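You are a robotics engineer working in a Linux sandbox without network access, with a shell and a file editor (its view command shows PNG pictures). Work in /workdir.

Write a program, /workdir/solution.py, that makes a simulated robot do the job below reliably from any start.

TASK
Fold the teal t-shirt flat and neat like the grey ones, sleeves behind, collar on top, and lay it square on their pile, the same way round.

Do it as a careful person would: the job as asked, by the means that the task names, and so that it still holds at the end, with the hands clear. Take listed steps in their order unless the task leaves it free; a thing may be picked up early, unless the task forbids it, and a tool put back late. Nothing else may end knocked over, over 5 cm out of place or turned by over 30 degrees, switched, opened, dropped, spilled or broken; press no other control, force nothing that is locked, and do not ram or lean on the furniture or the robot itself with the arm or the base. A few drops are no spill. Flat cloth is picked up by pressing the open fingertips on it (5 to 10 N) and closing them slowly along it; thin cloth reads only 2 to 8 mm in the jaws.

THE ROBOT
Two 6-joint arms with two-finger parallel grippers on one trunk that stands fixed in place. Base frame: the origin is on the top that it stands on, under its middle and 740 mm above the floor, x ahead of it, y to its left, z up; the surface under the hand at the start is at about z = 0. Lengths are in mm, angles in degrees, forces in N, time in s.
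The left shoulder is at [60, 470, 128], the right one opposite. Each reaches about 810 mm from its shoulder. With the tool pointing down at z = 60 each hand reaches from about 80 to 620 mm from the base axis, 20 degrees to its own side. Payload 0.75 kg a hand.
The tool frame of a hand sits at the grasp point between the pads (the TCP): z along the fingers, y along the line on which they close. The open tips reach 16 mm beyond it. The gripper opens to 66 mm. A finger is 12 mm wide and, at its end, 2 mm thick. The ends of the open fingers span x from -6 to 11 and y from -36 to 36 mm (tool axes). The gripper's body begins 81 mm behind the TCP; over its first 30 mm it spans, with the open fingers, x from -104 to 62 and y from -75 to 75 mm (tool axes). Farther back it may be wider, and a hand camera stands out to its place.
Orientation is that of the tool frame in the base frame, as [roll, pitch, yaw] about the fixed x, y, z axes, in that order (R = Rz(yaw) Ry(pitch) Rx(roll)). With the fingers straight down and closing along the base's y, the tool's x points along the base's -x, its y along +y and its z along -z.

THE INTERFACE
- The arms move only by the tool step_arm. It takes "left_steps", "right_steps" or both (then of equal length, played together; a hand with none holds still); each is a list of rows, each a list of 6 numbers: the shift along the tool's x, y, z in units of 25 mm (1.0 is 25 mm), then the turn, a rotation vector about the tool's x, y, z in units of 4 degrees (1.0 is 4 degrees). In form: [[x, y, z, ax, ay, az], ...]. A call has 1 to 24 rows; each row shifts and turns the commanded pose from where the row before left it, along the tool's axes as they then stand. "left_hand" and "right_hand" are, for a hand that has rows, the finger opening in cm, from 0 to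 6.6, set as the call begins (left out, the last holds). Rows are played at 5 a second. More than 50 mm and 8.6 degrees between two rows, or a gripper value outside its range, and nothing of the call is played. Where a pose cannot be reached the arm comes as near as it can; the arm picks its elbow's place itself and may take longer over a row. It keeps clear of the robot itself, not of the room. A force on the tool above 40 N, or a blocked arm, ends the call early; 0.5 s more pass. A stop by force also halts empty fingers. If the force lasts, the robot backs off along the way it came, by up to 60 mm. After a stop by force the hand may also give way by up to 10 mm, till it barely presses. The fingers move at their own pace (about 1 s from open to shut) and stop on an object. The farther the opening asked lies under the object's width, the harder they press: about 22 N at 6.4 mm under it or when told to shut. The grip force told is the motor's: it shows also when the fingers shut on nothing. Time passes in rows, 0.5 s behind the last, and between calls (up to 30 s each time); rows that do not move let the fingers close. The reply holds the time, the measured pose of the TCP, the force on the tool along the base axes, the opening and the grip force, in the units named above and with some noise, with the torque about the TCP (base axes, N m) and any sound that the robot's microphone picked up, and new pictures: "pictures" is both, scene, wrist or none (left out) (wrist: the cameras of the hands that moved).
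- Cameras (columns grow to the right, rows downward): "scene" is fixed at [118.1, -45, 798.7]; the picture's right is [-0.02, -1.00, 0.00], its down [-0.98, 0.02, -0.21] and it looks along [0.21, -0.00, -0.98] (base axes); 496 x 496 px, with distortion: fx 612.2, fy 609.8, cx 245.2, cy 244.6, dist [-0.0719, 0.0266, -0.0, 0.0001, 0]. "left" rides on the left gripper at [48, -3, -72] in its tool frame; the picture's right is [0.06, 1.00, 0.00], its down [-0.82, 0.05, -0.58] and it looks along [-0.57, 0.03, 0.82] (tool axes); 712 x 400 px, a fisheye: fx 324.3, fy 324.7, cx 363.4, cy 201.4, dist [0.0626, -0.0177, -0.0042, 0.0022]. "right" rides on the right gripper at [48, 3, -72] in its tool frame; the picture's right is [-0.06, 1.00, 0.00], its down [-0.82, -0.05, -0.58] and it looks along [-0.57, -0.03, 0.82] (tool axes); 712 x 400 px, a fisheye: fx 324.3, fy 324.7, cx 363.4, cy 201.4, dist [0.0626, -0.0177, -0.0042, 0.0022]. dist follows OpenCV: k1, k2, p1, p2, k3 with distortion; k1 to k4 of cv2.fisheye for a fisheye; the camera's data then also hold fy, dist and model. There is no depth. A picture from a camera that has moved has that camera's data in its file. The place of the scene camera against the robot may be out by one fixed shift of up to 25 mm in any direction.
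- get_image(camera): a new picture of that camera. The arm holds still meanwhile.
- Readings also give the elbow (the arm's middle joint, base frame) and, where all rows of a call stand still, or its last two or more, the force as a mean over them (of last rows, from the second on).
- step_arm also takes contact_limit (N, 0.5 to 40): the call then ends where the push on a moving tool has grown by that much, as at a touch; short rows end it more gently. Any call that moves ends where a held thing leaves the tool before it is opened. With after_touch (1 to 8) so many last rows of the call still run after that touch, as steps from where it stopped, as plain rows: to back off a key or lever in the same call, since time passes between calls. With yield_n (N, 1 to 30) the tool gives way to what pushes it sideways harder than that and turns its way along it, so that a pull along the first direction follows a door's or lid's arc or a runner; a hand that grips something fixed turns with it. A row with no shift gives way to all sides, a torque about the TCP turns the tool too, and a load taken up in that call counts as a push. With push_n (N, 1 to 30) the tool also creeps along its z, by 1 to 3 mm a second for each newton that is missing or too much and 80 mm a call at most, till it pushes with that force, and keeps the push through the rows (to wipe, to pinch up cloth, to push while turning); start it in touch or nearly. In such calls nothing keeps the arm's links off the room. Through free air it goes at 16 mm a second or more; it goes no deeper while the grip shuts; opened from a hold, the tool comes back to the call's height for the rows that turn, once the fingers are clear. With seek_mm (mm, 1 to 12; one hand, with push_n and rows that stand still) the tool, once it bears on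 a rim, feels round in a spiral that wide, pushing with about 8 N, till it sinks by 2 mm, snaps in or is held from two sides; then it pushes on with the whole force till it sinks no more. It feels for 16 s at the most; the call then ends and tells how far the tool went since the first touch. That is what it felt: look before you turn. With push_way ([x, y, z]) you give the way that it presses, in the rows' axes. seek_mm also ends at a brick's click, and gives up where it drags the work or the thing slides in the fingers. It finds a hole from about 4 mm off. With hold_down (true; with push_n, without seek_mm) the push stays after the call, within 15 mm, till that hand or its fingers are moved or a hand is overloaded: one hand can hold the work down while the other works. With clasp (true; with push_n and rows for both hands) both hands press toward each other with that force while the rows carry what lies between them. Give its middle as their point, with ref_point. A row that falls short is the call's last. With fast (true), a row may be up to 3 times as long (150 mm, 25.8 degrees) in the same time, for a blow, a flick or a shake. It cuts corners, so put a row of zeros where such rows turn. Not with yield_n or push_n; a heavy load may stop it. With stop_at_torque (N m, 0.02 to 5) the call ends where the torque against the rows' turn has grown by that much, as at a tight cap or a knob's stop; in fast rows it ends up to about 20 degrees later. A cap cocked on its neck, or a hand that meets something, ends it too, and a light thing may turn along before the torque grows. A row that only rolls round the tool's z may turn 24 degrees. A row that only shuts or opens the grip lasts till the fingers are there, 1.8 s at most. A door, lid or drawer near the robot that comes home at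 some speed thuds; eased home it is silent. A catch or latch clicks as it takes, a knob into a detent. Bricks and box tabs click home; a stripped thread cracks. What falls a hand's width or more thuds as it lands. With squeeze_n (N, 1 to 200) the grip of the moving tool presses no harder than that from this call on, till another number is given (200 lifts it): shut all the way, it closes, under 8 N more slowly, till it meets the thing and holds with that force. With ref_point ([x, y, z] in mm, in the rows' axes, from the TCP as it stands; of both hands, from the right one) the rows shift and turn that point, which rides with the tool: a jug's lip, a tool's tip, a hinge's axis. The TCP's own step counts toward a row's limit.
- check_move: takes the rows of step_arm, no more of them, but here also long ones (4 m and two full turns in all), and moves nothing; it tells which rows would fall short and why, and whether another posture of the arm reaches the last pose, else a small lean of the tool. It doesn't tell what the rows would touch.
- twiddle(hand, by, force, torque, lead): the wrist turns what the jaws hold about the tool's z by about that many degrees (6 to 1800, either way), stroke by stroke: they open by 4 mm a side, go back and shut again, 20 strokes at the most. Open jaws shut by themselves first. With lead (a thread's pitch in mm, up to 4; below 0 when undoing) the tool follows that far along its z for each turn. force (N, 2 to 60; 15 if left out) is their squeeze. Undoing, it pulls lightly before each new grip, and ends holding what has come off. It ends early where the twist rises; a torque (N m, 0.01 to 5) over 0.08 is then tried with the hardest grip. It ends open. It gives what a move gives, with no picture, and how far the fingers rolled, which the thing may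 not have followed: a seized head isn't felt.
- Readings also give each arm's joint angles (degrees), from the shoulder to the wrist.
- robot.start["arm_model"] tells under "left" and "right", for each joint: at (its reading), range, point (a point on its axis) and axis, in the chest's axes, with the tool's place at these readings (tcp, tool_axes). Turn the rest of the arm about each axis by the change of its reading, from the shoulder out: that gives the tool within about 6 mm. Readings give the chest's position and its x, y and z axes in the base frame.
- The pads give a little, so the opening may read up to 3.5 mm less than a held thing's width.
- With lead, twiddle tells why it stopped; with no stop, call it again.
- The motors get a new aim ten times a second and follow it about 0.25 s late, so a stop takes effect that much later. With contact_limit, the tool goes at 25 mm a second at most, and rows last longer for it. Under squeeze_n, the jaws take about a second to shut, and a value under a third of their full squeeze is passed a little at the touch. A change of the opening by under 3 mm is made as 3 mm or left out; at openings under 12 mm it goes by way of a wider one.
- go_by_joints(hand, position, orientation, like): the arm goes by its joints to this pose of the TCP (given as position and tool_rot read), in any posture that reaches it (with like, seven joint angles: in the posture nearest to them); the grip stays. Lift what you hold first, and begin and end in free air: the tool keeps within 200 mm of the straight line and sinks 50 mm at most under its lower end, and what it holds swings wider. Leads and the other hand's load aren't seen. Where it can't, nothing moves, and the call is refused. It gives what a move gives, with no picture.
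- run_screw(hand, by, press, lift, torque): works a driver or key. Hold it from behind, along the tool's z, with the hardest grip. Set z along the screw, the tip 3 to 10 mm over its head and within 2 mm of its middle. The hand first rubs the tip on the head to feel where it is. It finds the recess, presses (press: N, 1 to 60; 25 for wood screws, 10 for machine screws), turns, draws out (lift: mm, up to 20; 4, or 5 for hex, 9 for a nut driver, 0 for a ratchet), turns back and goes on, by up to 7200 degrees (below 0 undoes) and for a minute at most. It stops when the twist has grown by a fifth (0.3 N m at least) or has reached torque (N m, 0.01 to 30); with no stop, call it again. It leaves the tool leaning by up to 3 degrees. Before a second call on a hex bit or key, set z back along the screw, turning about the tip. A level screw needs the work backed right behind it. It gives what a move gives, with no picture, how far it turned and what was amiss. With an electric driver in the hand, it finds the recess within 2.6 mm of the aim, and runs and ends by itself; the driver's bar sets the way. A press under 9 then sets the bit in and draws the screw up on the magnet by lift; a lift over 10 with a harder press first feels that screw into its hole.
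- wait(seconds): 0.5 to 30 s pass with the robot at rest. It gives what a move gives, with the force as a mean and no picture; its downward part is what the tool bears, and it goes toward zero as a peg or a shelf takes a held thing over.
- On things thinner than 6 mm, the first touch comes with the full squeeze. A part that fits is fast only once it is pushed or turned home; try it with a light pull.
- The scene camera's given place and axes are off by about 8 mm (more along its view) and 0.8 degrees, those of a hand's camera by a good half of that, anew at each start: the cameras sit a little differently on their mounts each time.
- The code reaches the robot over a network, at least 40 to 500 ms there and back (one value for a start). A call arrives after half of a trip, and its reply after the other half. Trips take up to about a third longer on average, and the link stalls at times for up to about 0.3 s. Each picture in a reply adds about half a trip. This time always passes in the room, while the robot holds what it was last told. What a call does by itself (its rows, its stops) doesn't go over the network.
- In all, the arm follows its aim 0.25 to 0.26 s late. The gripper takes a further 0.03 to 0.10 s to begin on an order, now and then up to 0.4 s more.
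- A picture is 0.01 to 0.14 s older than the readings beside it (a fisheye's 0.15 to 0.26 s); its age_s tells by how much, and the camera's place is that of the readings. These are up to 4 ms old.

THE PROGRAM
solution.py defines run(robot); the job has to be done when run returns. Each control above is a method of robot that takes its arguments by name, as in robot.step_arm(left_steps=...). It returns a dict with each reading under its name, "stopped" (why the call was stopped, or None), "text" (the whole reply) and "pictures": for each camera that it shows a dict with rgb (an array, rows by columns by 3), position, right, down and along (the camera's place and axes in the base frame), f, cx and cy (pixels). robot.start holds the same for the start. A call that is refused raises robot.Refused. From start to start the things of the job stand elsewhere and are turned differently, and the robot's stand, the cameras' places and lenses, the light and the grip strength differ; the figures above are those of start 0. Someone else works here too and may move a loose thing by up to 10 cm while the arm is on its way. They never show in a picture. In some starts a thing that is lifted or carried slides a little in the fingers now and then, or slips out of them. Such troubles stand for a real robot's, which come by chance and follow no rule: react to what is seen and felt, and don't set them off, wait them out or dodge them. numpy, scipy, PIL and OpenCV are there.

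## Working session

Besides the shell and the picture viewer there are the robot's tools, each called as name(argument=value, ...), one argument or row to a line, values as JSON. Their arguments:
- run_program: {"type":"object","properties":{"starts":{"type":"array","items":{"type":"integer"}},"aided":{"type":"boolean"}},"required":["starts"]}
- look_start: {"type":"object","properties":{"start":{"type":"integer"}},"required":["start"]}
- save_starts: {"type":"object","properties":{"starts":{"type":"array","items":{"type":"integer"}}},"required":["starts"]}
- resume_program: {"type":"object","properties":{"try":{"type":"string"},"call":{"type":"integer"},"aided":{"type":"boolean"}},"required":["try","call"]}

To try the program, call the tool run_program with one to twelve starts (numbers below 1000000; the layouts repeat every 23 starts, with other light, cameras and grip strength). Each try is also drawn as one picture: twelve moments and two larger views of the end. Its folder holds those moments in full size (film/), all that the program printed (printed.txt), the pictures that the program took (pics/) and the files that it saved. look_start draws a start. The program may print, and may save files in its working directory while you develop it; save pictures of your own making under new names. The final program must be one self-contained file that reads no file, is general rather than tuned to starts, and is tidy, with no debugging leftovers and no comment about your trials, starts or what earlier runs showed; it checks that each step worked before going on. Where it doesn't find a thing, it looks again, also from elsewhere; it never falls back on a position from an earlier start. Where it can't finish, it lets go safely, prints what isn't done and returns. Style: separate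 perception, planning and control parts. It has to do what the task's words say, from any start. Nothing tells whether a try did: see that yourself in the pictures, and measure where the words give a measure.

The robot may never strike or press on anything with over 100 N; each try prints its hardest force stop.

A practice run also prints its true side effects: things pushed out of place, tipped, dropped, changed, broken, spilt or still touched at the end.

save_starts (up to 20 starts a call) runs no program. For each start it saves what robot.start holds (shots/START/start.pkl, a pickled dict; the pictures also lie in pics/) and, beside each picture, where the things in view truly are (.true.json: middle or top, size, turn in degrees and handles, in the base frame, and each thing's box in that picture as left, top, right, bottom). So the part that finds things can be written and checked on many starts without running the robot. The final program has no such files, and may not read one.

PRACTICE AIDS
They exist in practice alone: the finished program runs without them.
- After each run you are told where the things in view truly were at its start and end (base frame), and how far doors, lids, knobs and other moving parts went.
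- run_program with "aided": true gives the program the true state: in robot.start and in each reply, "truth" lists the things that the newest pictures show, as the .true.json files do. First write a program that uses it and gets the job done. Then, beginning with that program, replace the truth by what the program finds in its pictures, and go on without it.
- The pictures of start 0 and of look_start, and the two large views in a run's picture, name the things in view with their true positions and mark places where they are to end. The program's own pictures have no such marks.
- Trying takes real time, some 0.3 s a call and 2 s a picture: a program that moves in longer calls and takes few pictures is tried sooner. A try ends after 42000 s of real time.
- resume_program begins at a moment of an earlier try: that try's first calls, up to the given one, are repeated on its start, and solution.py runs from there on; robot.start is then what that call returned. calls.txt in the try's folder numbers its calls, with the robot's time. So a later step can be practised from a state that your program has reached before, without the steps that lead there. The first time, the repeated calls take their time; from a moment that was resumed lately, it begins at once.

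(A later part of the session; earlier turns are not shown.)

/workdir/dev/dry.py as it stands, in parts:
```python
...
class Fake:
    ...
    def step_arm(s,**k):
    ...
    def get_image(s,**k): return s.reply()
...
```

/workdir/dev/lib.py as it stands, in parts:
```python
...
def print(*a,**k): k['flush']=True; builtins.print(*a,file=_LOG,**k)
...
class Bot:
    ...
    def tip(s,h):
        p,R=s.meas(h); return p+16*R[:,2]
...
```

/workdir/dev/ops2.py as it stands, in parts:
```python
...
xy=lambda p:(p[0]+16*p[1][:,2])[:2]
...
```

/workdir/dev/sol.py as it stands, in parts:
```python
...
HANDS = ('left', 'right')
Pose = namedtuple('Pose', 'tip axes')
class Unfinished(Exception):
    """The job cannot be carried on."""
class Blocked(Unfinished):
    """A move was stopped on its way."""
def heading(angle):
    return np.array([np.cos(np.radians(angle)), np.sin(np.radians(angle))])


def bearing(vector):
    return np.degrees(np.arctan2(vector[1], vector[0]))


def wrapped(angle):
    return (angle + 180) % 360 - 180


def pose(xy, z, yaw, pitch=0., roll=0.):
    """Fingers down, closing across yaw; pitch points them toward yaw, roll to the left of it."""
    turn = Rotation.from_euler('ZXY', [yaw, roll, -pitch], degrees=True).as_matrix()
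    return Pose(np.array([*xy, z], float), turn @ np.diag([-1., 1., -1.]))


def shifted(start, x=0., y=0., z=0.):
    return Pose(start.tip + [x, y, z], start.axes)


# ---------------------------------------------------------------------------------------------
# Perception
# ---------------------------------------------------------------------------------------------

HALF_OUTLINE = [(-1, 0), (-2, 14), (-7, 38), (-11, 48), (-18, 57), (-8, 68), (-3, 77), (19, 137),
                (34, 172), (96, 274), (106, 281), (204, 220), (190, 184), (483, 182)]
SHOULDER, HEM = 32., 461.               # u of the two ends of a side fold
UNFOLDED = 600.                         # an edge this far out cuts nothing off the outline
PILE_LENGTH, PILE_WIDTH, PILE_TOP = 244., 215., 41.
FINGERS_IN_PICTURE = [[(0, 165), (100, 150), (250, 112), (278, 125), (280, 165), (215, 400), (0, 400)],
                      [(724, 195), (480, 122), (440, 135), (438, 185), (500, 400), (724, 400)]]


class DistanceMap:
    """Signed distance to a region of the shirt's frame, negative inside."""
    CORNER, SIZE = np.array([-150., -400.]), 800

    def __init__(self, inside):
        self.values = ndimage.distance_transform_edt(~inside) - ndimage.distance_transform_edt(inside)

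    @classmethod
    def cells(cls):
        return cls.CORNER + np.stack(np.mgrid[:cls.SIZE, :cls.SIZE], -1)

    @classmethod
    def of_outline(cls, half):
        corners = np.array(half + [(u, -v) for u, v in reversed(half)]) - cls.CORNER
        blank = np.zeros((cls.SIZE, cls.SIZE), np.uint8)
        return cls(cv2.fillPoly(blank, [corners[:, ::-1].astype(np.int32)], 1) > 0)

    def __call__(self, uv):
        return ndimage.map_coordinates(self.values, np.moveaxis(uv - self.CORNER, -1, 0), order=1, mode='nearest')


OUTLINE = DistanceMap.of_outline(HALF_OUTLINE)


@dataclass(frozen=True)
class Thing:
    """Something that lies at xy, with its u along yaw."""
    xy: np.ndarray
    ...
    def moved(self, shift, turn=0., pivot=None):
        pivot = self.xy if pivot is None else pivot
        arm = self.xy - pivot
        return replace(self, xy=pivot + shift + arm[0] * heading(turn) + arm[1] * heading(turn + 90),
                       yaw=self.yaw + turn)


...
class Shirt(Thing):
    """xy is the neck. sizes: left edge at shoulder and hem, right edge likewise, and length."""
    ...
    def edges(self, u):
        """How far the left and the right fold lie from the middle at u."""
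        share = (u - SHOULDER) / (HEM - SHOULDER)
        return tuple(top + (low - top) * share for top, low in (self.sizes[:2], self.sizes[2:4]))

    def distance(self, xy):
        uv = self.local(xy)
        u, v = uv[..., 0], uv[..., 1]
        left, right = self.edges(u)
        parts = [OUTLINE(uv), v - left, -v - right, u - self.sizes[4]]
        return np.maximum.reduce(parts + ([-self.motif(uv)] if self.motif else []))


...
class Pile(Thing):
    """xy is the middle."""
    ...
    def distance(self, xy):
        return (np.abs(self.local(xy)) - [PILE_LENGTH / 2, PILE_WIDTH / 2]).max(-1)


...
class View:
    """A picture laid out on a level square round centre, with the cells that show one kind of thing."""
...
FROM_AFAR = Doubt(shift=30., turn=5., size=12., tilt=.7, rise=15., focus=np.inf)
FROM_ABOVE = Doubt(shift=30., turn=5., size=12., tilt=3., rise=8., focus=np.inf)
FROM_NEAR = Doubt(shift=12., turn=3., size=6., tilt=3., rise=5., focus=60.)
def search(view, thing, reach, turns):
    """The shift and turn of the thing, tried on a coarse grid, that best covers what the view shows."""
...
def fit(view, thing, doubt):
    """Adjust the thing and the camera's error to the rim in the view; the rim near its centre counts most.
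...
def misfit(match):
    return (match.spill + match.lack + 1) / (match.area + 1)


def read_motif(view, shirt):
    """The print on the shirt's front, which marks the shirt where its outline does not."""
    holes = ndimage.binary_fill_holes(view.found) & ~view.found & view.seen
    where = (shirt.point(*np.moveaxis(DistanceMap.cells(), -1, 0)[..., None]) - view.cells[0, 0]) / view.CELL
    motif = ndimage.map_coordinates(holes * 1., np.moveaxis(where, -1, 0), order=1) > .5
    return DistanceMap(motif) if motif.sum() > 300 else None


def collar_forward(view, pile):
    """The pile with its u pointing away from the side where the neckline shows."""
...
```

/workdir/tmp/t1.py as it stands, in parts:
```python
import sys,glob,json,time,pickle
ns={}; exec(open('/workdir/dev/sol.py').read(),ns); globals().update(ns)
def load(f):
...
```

```bash
cd /workdir; python3 - <<'E'
s=open('dev/sol.py').read()
s=s.replace('''    holes = ndimage.binary_fill_holes(view.found) & ~view.found & view.seen
''','''    holes = view.seen & ~view.found & (shirt.distance(view.cells) < -50)
    holes &= view.rgb.sum(-1) > np.median(view.rgb[view.found].sum(-1))
''')
s+='''

# ---------------------------------------------------------------------------------------------
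# Planning
# ---------------------------------------------------------------------------------------------

SHOULDERS = {'left': np.array([60., 470., 128.]), 'right': np.array([60., -470., 128.])}
UPPER_ARM, FOREARM, WRIST_TO_TIP, TCP_TO_TIP = 306., 300., 216., 16.
GRIPPER_CORNERS = np.array([[x, side * y, z] for side in (1, -1) for x, y, z in (
    (62, 75, -97), (-40, 75, -97), (-104, 25, -97), (-130, 25, -136), (0, 75, -127))], float)
PARKED = {'left': pose((260, 400), 200, -60), 'right': pose((220, -470), 300, 45)}

Grip = namedtuple('Grip', 'xy yaw pitch')
Leg = namedtuple('Leg', 'stops pace')


def above(grip, z):
    return pose(grip.xy, z, grip.yaw, grip.pitch)


def wrist(hand, at):
    """The wrist's place, from the shoulder."""
    return at.tip - WRIST_TO_TIP * at.axes[:, 2] - SHOULDERS[hand]


def in_reach(hand, at):
    """Whether the arm gets there without being stretched out or its wrist bent to the limit."""
    offset = wrist(hand, at)
    length, level = np.linalg.norm(offset), np.hypot(*offset[:2])
    inner = np.arccos(np.clip((FOREARM ** 2 + length ** 2 - UPPER_ARM ** 2) / (2 * FOREARM * length), -1, 1))
    slope = np.arctan2(offset[2], level) - inner
    forearm = np.array([*(offset[:2] / level * np.cos(slope)), np.sin(slope)])
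    return (length <= np.interp(at.tip[2], [30, 150], [590, 562])
            and forearm @ at.axes[:, 2] >= np.cos(np.radians(116)))


def reachable(hand, at):
    """The pose, with the fingers tilted away from the shoulder as far as the arm needs."""
    hinge = np.append(heading(bearing(at.tip - SHOULDERS[hand]) - 90), 0)
    for tilt in np.arange(0, 90, .5):
        tilted = Pose(at.tip, Rotation.from_rotvec(hinge * tilt, degrees=True).as_matrix() @ at.axes)
        if in_reach(hand, tilted):
            return tilted
    raise Unfinished(f'the {hand} hand cannot reach {np.round(at.tip)}')


def mast_clearance(hand, at):
    """The room between the arm and the camera mast, which stands on the base axis."""
    corners = at.tip + GRIPPER_CORNERS @ at.axes.T
    gripper = np.hypot(corners[:, 0], corners[:, 1]) - np.where(corners[:, 2] < 70, 55, 25)
    joint = SHOULDERS[hand] + wrist(hand, at)
    links = np.vstack([np.linspace(SHOULDERS[hand], joint, 30), np.linspace(joint, at.tip - 106 * at.axes[:, 2], 5)])
    return min(gripper.min(), np.hypot(links[:, 0], links[:, 1]).min() - 65)


def easiest_grip(hand, xy, yaw):
    """The grip nearest to upright and to yaw that is in reach and clear of the mast."""
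    def cost(grip):
        at = above(grip, 4)
        return (1.5 * (grip.yaw - yaw) ** 2 + grip.pitch ** 2 + 300 * max(0, np.linalg.norm(wrist(hand, at)) - 587)
                + 40 * max(0, 45 - mast_clearance(hand, at)))

    return min((Grip(xy, yaw + twist, pitch) for twist in range(-35, 36, 5) for pitch in range(-40, 41, 2)), key=cost)


def camera_on(target, distance, azimuth, elevation):
    """The pose from which a hand's camera looks at target."""
    axes = pose((0, 0), 0, azimuth, 55 - elevation).axes
    return Pose(np.array(target, float) - axes @ (distance * np.array([-.57, 0, .82]) + [48, 0, -88]), axes)


class SideFold:
    """A fold along the shirt: the left hand pinches its line at the hem, the right at the shoulder."""
    cloth_top = 4.
    line = (0., 0.)                     # v of the fold at the shoulder and at the hem

    def __init__(self, seen):
        hem, shoulder = seen['left'].point(HEM, self.line[1]), seen['right'].point(SHOULDER, self.line[0])
        self.middle, self.yaw = (hem + shoulder) / 2, bearing(hem - shoulder)
        self.span = np.linalg.norm(hem - shoulder) - 3
        self.grips = {'left': easiest_grip('left', hem, self.yaw - 180),
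                      'right': easiest_grip('right', shoulder, self.yaw)}

    def hands(self, middle, yaw, z, leans=(0, 0), pitches=(0, 0), twist=.6):
        """The line held taut along yaw; a lean points the fingers to the left of it."""
        reach, turn = self.span / 2 * heading(yaw), yaw - self.yaw
        left, right = self.grips['left'].yaw + 180 - self.yaw, self.grips['right'].yaw - self.yaw
        return {'left': pose(middle + reach, z, self.yaw + turn - 180 + twist * left, pitches[0], -leans[0]),
                'right': pose(middle - reach, z, self.yaw + turn + twist * right, pitches[1], leans[1])}

    def across(self, distance):
        return self.middle + distance * heading(self.yaw + 90)

    def lift(self):
        pitches = [self.grips[hand].pitch for hand in HANDS]
        return self.hands(self.across(-np.sign(self.line[0]) * 20), self.yaw, 50, pitches=pitches, twist=1)


class LeftSide(SideFold):
    """The shirt is lifted clear, turned across the table, and laid down toward the robot."""
    line = (106., 96.)
    LAID_AT = np.array([160., -108.])

    def approach(self):
        return [{hand: pose((np.clip(grip.xy[0], 250, 400), grip.xy[1] + aside), 200, yaw)
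                 for (hand, grip), aside, yaw in zip(self.grips.items(), (100, -150), (-90, 0))}]

    def swing(self, ahead, z, lean, pitch=0, yaw=90):
        return self.hands(self.LAID_AT + [ahead, 0], yaw, z, (lean, .4 * lean), (pitch, 0))

    def carry(self):
        rising = self.hands(np.array([max(345, self.middle[0] + 15), self.middle[1] - 60]), self.yaw + 20, 220,
                            pitches=(self.grips['left'].pitch, self.grips['right'].pitch / 2))
        return [Leg([rising, self.swing(200, 390, -15, 0, 60), self.swing(290, 405, -35, 10),
                     self.swing(375, 405, -40, 10), self.swing(375, 405, -40, 10)], 45),
                Leg([self.swing(325, 335, -40, 10), self.swing(185, 180, -30), self.swing(75, 72, -22),
                     self.swing(15, 20, -18), self.swing(0, 12, -18)], 28)]

    def leave(self):
        return self.swing(-10, 60, -10)


class RightSide(SideFold):
    """The line is drawn back over the shirt till the side hangs, and laid down over it again."""
    line = (-106., -76.)

    def approach(self):
        return [{hand: above(grip, 100) for hand, grip in self.grips.items()}]

    def swing(self, back, z, lean):
        return self.hands(self.across(back), self.yaw, z, (lean, lean))

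    def carry(self):
        return [Leg([self.swing(*stop) for stop in (
            (100, 115, 15), (170, 190, 25), (160, 160, 30), (90, 90, 35), (20, 22, 35), (0, 12, 35))], 24)]

    def leave(self):
        return self.swing(-25, 55, 35)


class CrossFold:
    """A fold across the strip: each hand pinches its line just inside one edge."""
    cloth_top = 9.
    line = 0.                           # u of the fold
    INSET = 18.

    def __init__(self, seen):
        left = seen['left'].point(self.line, seen['left'].edges(self.line)[0] - self.INSET)
        right = seen['right'].point(self.line, self.INSET - seen['right'].edges(self.line)[1])
        self.yaw = self.shirt_yaw = seen['scene'].yaw
        crowding = max(0, 168 - np.linalg.norm(left - right))
        self.grips = {'left': Grip(left, self.yaw - 90, 12 + .3 * crowding),
                      'right': Grip(right, self.yaw - 90, -.25 * crowding)}

    def hands(self, along, z, leans=(0, 0), aside=0.):
        """The line moved toward the hem and to the left; a lean points the fingers toward the hem."""
        shift = along * heading(self.yaw) + aside * heading(self.yaw + 90)
        return {hand: pose(grip.xy + shift, z, grip.yaw, grip.pitch, lean)
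                for (hand, grip), lean in zip(self.grips.items(), leans)}

    def approach(self):
        return [self.hands(0, 90)]


class HemTuck(CrossFold):
    """The line is drawn back toward the collar till the hem hangs, and laid down over it again."""
    line = 385.

    def swing(self, along, z, lean):
        return self.hands(along, z, (lean, lean))

    def lift(self):
        return self.hands(-20, 45)

    def carry(self):
        return [Leg([self.swing(-155, 110, -38)] * 2, 22),
                Leg([self.swing(*stop) for stop in (
                    (-142, 83, -38), (-87, 74, -33), (-37, 51, -28), (2, 14, -22))], 18)]

    def leave(self):
        return self.swing(22, 70, -10)


class HalfFold(CrossFold):
    """The line goes in an arc about the tucked end, which draws the upper half over the lower.

    The upper half is laid a little to the right, since the tow draws it to the left.
    """
    line = 228.
    SHEAR = 20.

    def lift(self):
        return self.hands(4, 45)

    def carry(self):
        lower = HemTuck.line - self.line
        stops = []
        for angle in (40, 65, 90, 115, 140, 158, 170):
            along = lower - (lower + 6) * heading(angle)[0]
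            stops.append(self.hands(along, 10 + min(lower + 6, 140) * heading(angle)[1],
                                    (np.interp(angle, [40, 130], [0, -22]), 0),
                                    -self.SHEAR * np.clip(along / (2 * lower - 60), 0, 1)))
        return [Leg(stops, 25)]


Stage = namedtuple('Stage', 'name sizes level fold')
FLAT = Stage('flat', (UNFOLDED,) * 5, 3., LeftSide)
ONE_SIDE = Stage('one side under', (106., 96.) + (UNFOLDED,) * 3, 5., RightSide)
STRIP = Stage('both sides under', (110., 98., 100., 75., UNFOLDED), 7., HemTuck)
TUCKED = Stage('hem under', (110., 98., 100., 75., 390.), 9., HalfFold)
ON_PILE = Stage('on the pile', (110., 98., 100., 75., 235.), PILE_TOP + 14, None)


def trailing(corners, yaw):
    """Steps along a polyline for the packet's far left corner, with the yaw that the packet takes on.

    Like a trailer, it swings till its middle follows the corner.
    """
    corner_angle, swing_length = 41., 145.
    marks = np.append(0, np.cumsum(np.linalg.norm(np.diff(corners, axis=0), axis=1)))
    along = np.linspace(0, marks[-1], int(np.ceil(marks[-1] / 20)) + 1)
    points = np.column_stack([np.interp(along, marks, column) for column in np.transpose(corners)])
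    steps = []
    for step, point in zip(np.diff(points, axis=0), points[1:]):
        settled = bearing(step) - corner_angle
        remains = np.tan(np.radians(yaw - settled) / 2) * np.exp(-np.linalg.norm(step) / swing_length)
        yaw = settled + 2 * np.degrees(np.arctan(remains))
        steps.append((point, yaw))
    return steps


def towing(xy, z, yaw):
    return pose(xy, z, yaw - 90, 0, -20)


def tow_way(start, yaw, pile):
    """The left hand's way that draws the packet over the pile's edge and leaves it square on top."""
    end = pile.point(PILE_LENGTH / 2 - 7, PILE_WIDTH / 2 - 17)
    aside = heading(bearing(end - start) + 90)
    ways = [trailing([start, (start + end) / 2 + bow * aside, end], yaw) for bow in range(-80, 81, 4)]
    way = min(ways, key=lambda steps: abs(wrapped(steps[-1][1] - pile.yaw + 2)))
    if abs(wrapped(way[-1][1] - pile.yaw)) > 12:
        raise Unfinished('the pile is turned so that the shirt cannot be drawn square onto it')
    heights = np.interp(range(len(way)), [0, 5, len(way) - 8, len(way) - 1], [35, PILE_TOP + 59, PILE_TOP + 59, PILE_TOP + 21])
    return [{'left': towing(xy, z, turned)} for (xy, turned), z in zip(way, heights)]


def overview(xy):
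    """The left hand's pose for a look down at xy."""
    return pose(np.add(xy, (-10, -85)), 300, 90, -18)


# ---------------------------------------------------------------------------------------------
# Control
# ---------------------------------------------------------------------------------------------

WIDE, AJAR = 66., 26.                   # finger openings


def between(start, stops, pace, turn):
    """Evenly spaced steps from start through the stops, each a dict of poses by hand."""
    steps = []
    for stop in stops:
        turns = {hand: Rotation.from_matrix(start[hand].axes.T @ to.axes).as_rotvec() for hand, to in stop.items()}
        count = max(1, *(int(np.ceil(max(np.linalg.norm(to.tip - start[hand].tip) / pace,
                                         np.degrees(np.linalg.norm(turns[hand])) / turn))) for hand, to in stop.items()))
        steps += [{hand: Pose(start[hand].tip + share * (to.tip - start[hand].tip),
                              start[hand].axes @ Rotation.from_rotvec(share * turns[hand]).as_matrix())
                   for hand, to in stop.items()} for share in np.arange(1, count + 1) / count]
        start = stop
    return steps


def row(start, end):
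    shift = end.tip - start.tip - TCP_TO_TIP * (end.axes[:, 2] - start.axes[:, 2])
    turn = Rotation.from_matrix(start.axes.T @ end.axes).as_rotvec(degrees=True)
    return [float(value) for value in (*(start.axes.T @ shift / 25), *(turn / 4))]


class Arms:
    """Moves the hands through poses. The rows are relative, so it keeps track of what is commanded."""

    def __init__(self, robot):
        self.robot, self.reading = robot, robot.start
        self.aim = {hand: self.measured(hand, rounding=5) for hand in HANDS}

    def measured(self, hand, rounding=.1):
        angles = rounding * np.round(np.array(self.reading[f'{hand}_tool_rot']) / rounding)
        axes = Rotation.from_euler('xyz', angles, degrees=True).as_matrix()
        return Pose(np.array(self.reading[f'{hand}_position']) + TCP_TO_TIP * axes[:, 2], axes)

    def gap(self, hand):
        return self.reading[f'{hand}_finger_gap']

    def picture(self, camera):
        return self.robot.get_image(camera=camera)['pictures'][camera]

    def move(self, stops, pace=46, rest=0, opening=None, **options):
        """Go through the stops at pace mm a row. A call that ends early is taken up where the hands are."""
        hands = list(stops[0])
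        wanted = [{hand: reachable(hand, to) for hand, to in step.items()} for step in between(self.aim, stops, pace, 8)]
        wanted += wanted[-1:] * rest
        if opening is not None:
            options.update({f'{hand}_hand': opening / 10 for hand in hands})
        setbacks = 0
        while wanted:
            wanted = between(self.aim, wanted, 47, 8.4)
            steps, wanted = wanted[:24], wanted[24:]
            rows = {f'{hand}_steps': [row(one[hand], other[hand]) for one, other in zip([self.aim] + steps, steps)]
                    for hand in hands}
            self.reading = {**self.reading, **self.robot.step_arm(**rows, **options)}
            self.aim.update(steps[-1])
            trouble = self.reading['stopped'] or next(
                (words for words in ('out of reach', 'short by') if words in self.reading['text']), None)
            if trouble:
                self.aim.update({hand: self.measured(hand) for hand in hands})
                setbacks += 1
                if setbacks > 2 or 'force' in trouble or 'blocked' in trouble:
                    raise Blocked(f'a move was stopped: {trouble}')
                nearest = np.argmin([sum(np.linalg.norm(step[hand].tip - self.aim[hand].tip) for hand in hands)
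                                     for step in steps])
                wanted = steps[nearest + 1:] + wanted

    def stay(self, hands, rows, **options):
        self.move([{hand: self.aim[hand] for hand in hands}] * rows, **options)

    def settle(self, stop):
        """Move by what the readings lack of the stop: the soft joints leave the hands short of their aim."""
        self.aim.update({hand: Pose(self.measured(hand).tip, self.aim[hand].axes) for hand in stop})
        self.move([stop], pace=15)

    def pinch(self, grips, cloth_top, opening):
        """Press the open fingertips on the cloth and close them along it."""
        self.move([{hand: above(grip, cloth_top + 12) for hand, grip in grips.items()}], pace=15, opening=opening)
        self.settle({hand: above(grip, cloth_top + 5) for hand, grip in grips.items()})
        self.stay(grips, 5, push_n=8)
        self.move([{hand: shifted(self.aim[hand], z=.1 * step) for hand in grips} for step in range(1, 7)], opening=0)
        for hand in grips:
            axes = self.aim[hand].axes
            self.aim[hand] = Pose(self.measured(hand).tip + 12 * axes[:, 2], axes)

    def let_go(self, hands):
        self.stay(hands, 1, opening=AJAR)

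    def rise(self, hands, by=60):
        self.move([{hand: shifted(self.aim[hand], z=by) for hand in hands}], pace=30)

    def look(self, stop):
        """Go there with open fingers, and return the pictures of those hands."""
        self.move([stop], rest=2, opening=WIDE)
        return {hand: self.picture(hand) for hand in stop}


# ---------------------------------------------------------------------------------------------
# The job
# ---------------------------------------------------------------------------------------------

class Moved(Unfinished):
    """A thing is not where it was seen."""


class Job:
    BOTH_LAYERS, ANY_CLOTH = 2.75, 1.2      # finger gaps with the cloth doubled in them

    def __init__(self, robot):
        self.arms = Arms(robot)
        self.motif = None
        self.offset = None                  # where the hands find the shirt, from where the scene camera sees it

    def model(self, stage, yaw):
        return Shirt(np.zeros(2), yaw, stage.sizes, (stage.level,), self.motif)

    def table_pictures(self):
        """Pictures of the table, first from the fixed camera and then from each hand."""
        self.arms.move([PARKED], rest=1)
        for _ in range(2):
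            yield 'scene', self.arms.picture('scene')
        for hand, side in zip(HANDS, (1, -1)):
            picture = self.arms.look({hand: camera_on((300, -100, 0), 450, -90 * side, 70)})[hand]
            self.arms.move([PARKED])
            yield hand, picture

    def survey(self, stages):
        """Find the shirt, and which of these stages it is at."""
        for camera, picture in self.table_pictures():
            view = View(picture, camera, self.model(stages[0], 0.), (300, 0), 480)
            if view.found.sum() * view.CELL ** 2 < 20000:
                continue
            matches = []
            for stage in stages:
                shirt = self.model(stage, 90.)
                shirt = shirt.moved(view.cells[view.found].mean(0) - shirt.point(230, 0))
                shirt = search(view, shirt, 130, range(-180, 180, 6) if stage is FLAT else range(-30, 31, 6))
                matches.append((fit(view, shirt, FROM_AFAR if camera == 'scene' else FROM_ABOVE), stage))
            match, stage = min(matches, key=lambda entry: misfit(entry[0]))
            if misfit(match) < .08:
                if stage is FLAT:
                    self.motif = read_motif(view, match.thing)
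                return stage, replace(match.thing, yaw=wrapped(match.thing.yaw), motif=self.motif)
        raise Unfinished('the shirt is not seen lying flat')

    def close_look(self, hand, picture, thing, reach):
        """The thing as it lies under this hand."""
        view = View(picture, hand, thing, self.arms.measured(hand).tip[:2], 150)
        if view.found.any():
            match = fit(view, search(view, thing, reach, [0]), FROM_NEAR)
            if misfit(match) < .25:
                return match.thing
        raise Moved('a thing is not where it was seen')

    def home_in(self, fold, seen, hands):
        """Hover over the grips and correct them by each hand's own picture, till the hands are over them."""
        for _ in range(4):
            grips = fold(seen).grips
            inward = 30 * heading(bearing(grips['right'].xy - grips['left'].xy)) * (self.offset is None)
            hovering = {hand: shifted(above(grips[hand], fold.cloth_top + 40), *side * inward)
                        for hand, side in zip(HANDS, (1, -1)) if hand in hands}
            for hand, picture in self.arms.look(hovering).items():
                seen[hand] = self.close_look(hand, picture, seen[hand], 60 if self.offset is None else 36)
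            plan, distant = fold(seen), fold(dict.fromkeys(seen, seen['scene']))
            first, self.offset = self.offset is None, np.mean(
                [plan.grips[hand].xy - distant.grips[hand].xy for hand in HANDS], axis=0)
            if not first and all(np.linalg.norm(plan.grips[hand].xy - hovering[hand].tip[:2]) < 15 for hand in hands):
                return plan
        raise Moved('the shirt does not stay where it is seen')

    def take_hold(self, fold, shirt):
        """Pinch the fold's line and lift it a little. A hand that has too little cloth tries again, wider."""
        seen = {'scene': shirt, **dict.fromkeys(HANDS, shirt.moved(0. if self.offset is None else self.offset))}
        self.arms.move(fold(seen).approach(), opening=WIDE)
        hands = HANDS
        for opening, enough in ((40, self.BOTH_LAYERS), (52, self.BOTH_LAYERS), (52, self.ANY_CLOTH)):
            plan = self.home_in(fold, seen, hands)
            self.arms.pinch({hand: plan.grips[hand] for hand in hands}, fold.cloth_top, opening)
            self.arms.move([plan.lift()], pace=30)
            hands = [hand for hand in HANDS if self.arms.gap(hand) < enough]
            if not hands:
                return plan
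            self.arms.move([{hand: above(grip, fold.cloth_top + 6) for hand, grip in plan.grips.items()}], pace=20)
            self.arms.let_go(hands)
            self.arms.rise(hands, 35)
        raise Unfinished('the fingers do not get hold of the cloth')

    def make(self, fold, shirt):
        """Make the fold; the hands are still shut at its end."""
        plan = self.take_hold(fold, shirt)
        for leg in plan.carry():
            self.arms.move(leg.stops, leg.pace)
        return plan

    def fold_sides_and_hem(self):
        stages = [FLAT, ONE_SIDE, STRIP, TUCKED]
        for _ in range(8):
            stage, shirt = self.survey(stages)
            if stage is TUCKED:
                return shirt
            try:
                plan = self.make(stage.fold, shirt)
                self.arms.let_go(HANDS)
                self.arms.move([plan.leave()])
            except (Moved, Blocked):
                self.withdraw()
        raise Unfinished('the sides and the hem do not stay folded under')

    def pile_from_above(self, spot):
        picture = self.arms.look({'left': overview(spot)})['left']
        pile = Pile(np.array(spot, float), 0.)
        view = View(picture, 'left', pile, spot, 330)
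        if not view.found.any():
            return None
        pile = search(view, pile, 240, range(-90, 90, 6))
        view = View(picture, 'left', pile, pile.xy, 180)
        match = fit(view, collar_forward(view, pile), FROM_ABOVE)
        return match.thing if misfit(match) < .3 and match.area > .5 * PILE_LENGTH * PILE_WIDTH else None

    def find_pile(self):
        """The pile as the left hand finds it at its two left corners, and as it shows from above."""
        for spot in ((420, 440), (420, 440), (380, 640), (420, 240)):
            seen = self.pile_from_above(spot)
            if seen and np.linalg.norm(seen.xy - spot) > 40:
                spot = seen.xy
                seen = self.pile_from_above(spot)
            if not seen:
                continue
            try:
                corners, pile = [], seen
                for u in (-PILE_LENGTH / 2 + 30, PILE_LENGTH / 2 - 10):
                    hovering = towing(pile.point(u, PILE_WIDTH / 2 - 17), PILE_TOP + 45, pile.yaw)
                    pile = self.close_look('left', self.arms.look({'left': hovering})['left'], pile, 48)
                    corners.append(pile.point(u, PILE_WIDTH / 2))
            except Moved:
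                continue
            finally:
                self.arms.rise(['left'], 80)
            turn = wrapped(bearing(corners[1] - corners[0]) - pile.yaw)
            return pile.moved(0., turn, corners[1]), seen, spot
        raise Unfinished('the pile of grey shirts is not found')

    def tow(self, yaw, pile):
        """The left hand, which still holds the fold, draws the packet onto the pile."""
        self.arms.let_go(['right'])
        watching = camera_on((*pile.point(-50, -80), 30), 480, 80, 38)
        self.arms.move([{'right': shifted(self.arms.aim['right'], y=-10, z=60)}, {'right': watching}])
        self.arms.move(tow_way(self.arms.measured('left').tip[:2], yaw, pile), pace=30)
        self.arms.let_go(['left'])
        self.arms.move([{'left': shifted(self.arms.aim['left'], x=10, z=70)}], pace=30)

    def inspect(self, pile, spot):
        picture = self.arms.look({'left': overview(spot)})['left']
        shirt = self.model(ON_PILE, pile.yaw)
        shirt = shirt.moved(pile.xy - shirt.point(112, 0))
        view = View(picture, 'left', shirt, pile.xy, 240)
        if not view.found.any():
            raise Unfinished('the shirt is not seen on the pile')
        match = fit(view, search(view, shirt, 100, range(-30, 31, 6)), FROM_ABOVE)
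        return match

    def withdraw(self):
        self.arms.let_go(HANDS)
        self.arms.rise(HANDS)

    def do(self):
        shirt = self.fold_sides_and_hem()
        pile, seen, spot = self.find_pile()
        self.arms.move([{'left': PARKED['left']}])
        plan = self.make(HalfFold, shirt)
        self.tow(plan.yaw, pile)
        self.inspect(seen, spot)


def run(robot):
    job = Job(robot)
    try:
        job.do()
        print('The shirt is folded and lies on the pile.')
    except (Unfinished, robot.Refused) as trouble:
        print(f'Not done: {trouble}.')
        try:
            job.withdraw()
        except (Unfinished, robot.Refused):
            print('The hands could not be drawn clear.')
'''
open('dev/sol.py','w').write(s)
E
grep -h "stop=" runs/*/log.txt | grep -v "stop=None" | sed 's/.*stop=//' | sort | uniq -c | sort -rn | head; grep -h "TEXT" runs/*/log.txt | cut -c1-260 | sed 's/[0-9][0-9.]*/N/g' | sort | uniq -c | sort -rn | head -20
```

```text
      2 stopped in row 2 (left hand): the held thing left the tool; the commanded pose is now the measured one
      2    TEXT stopped in row N (left hand): the held thing left the tool; the commanded pose is now the measured one
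```

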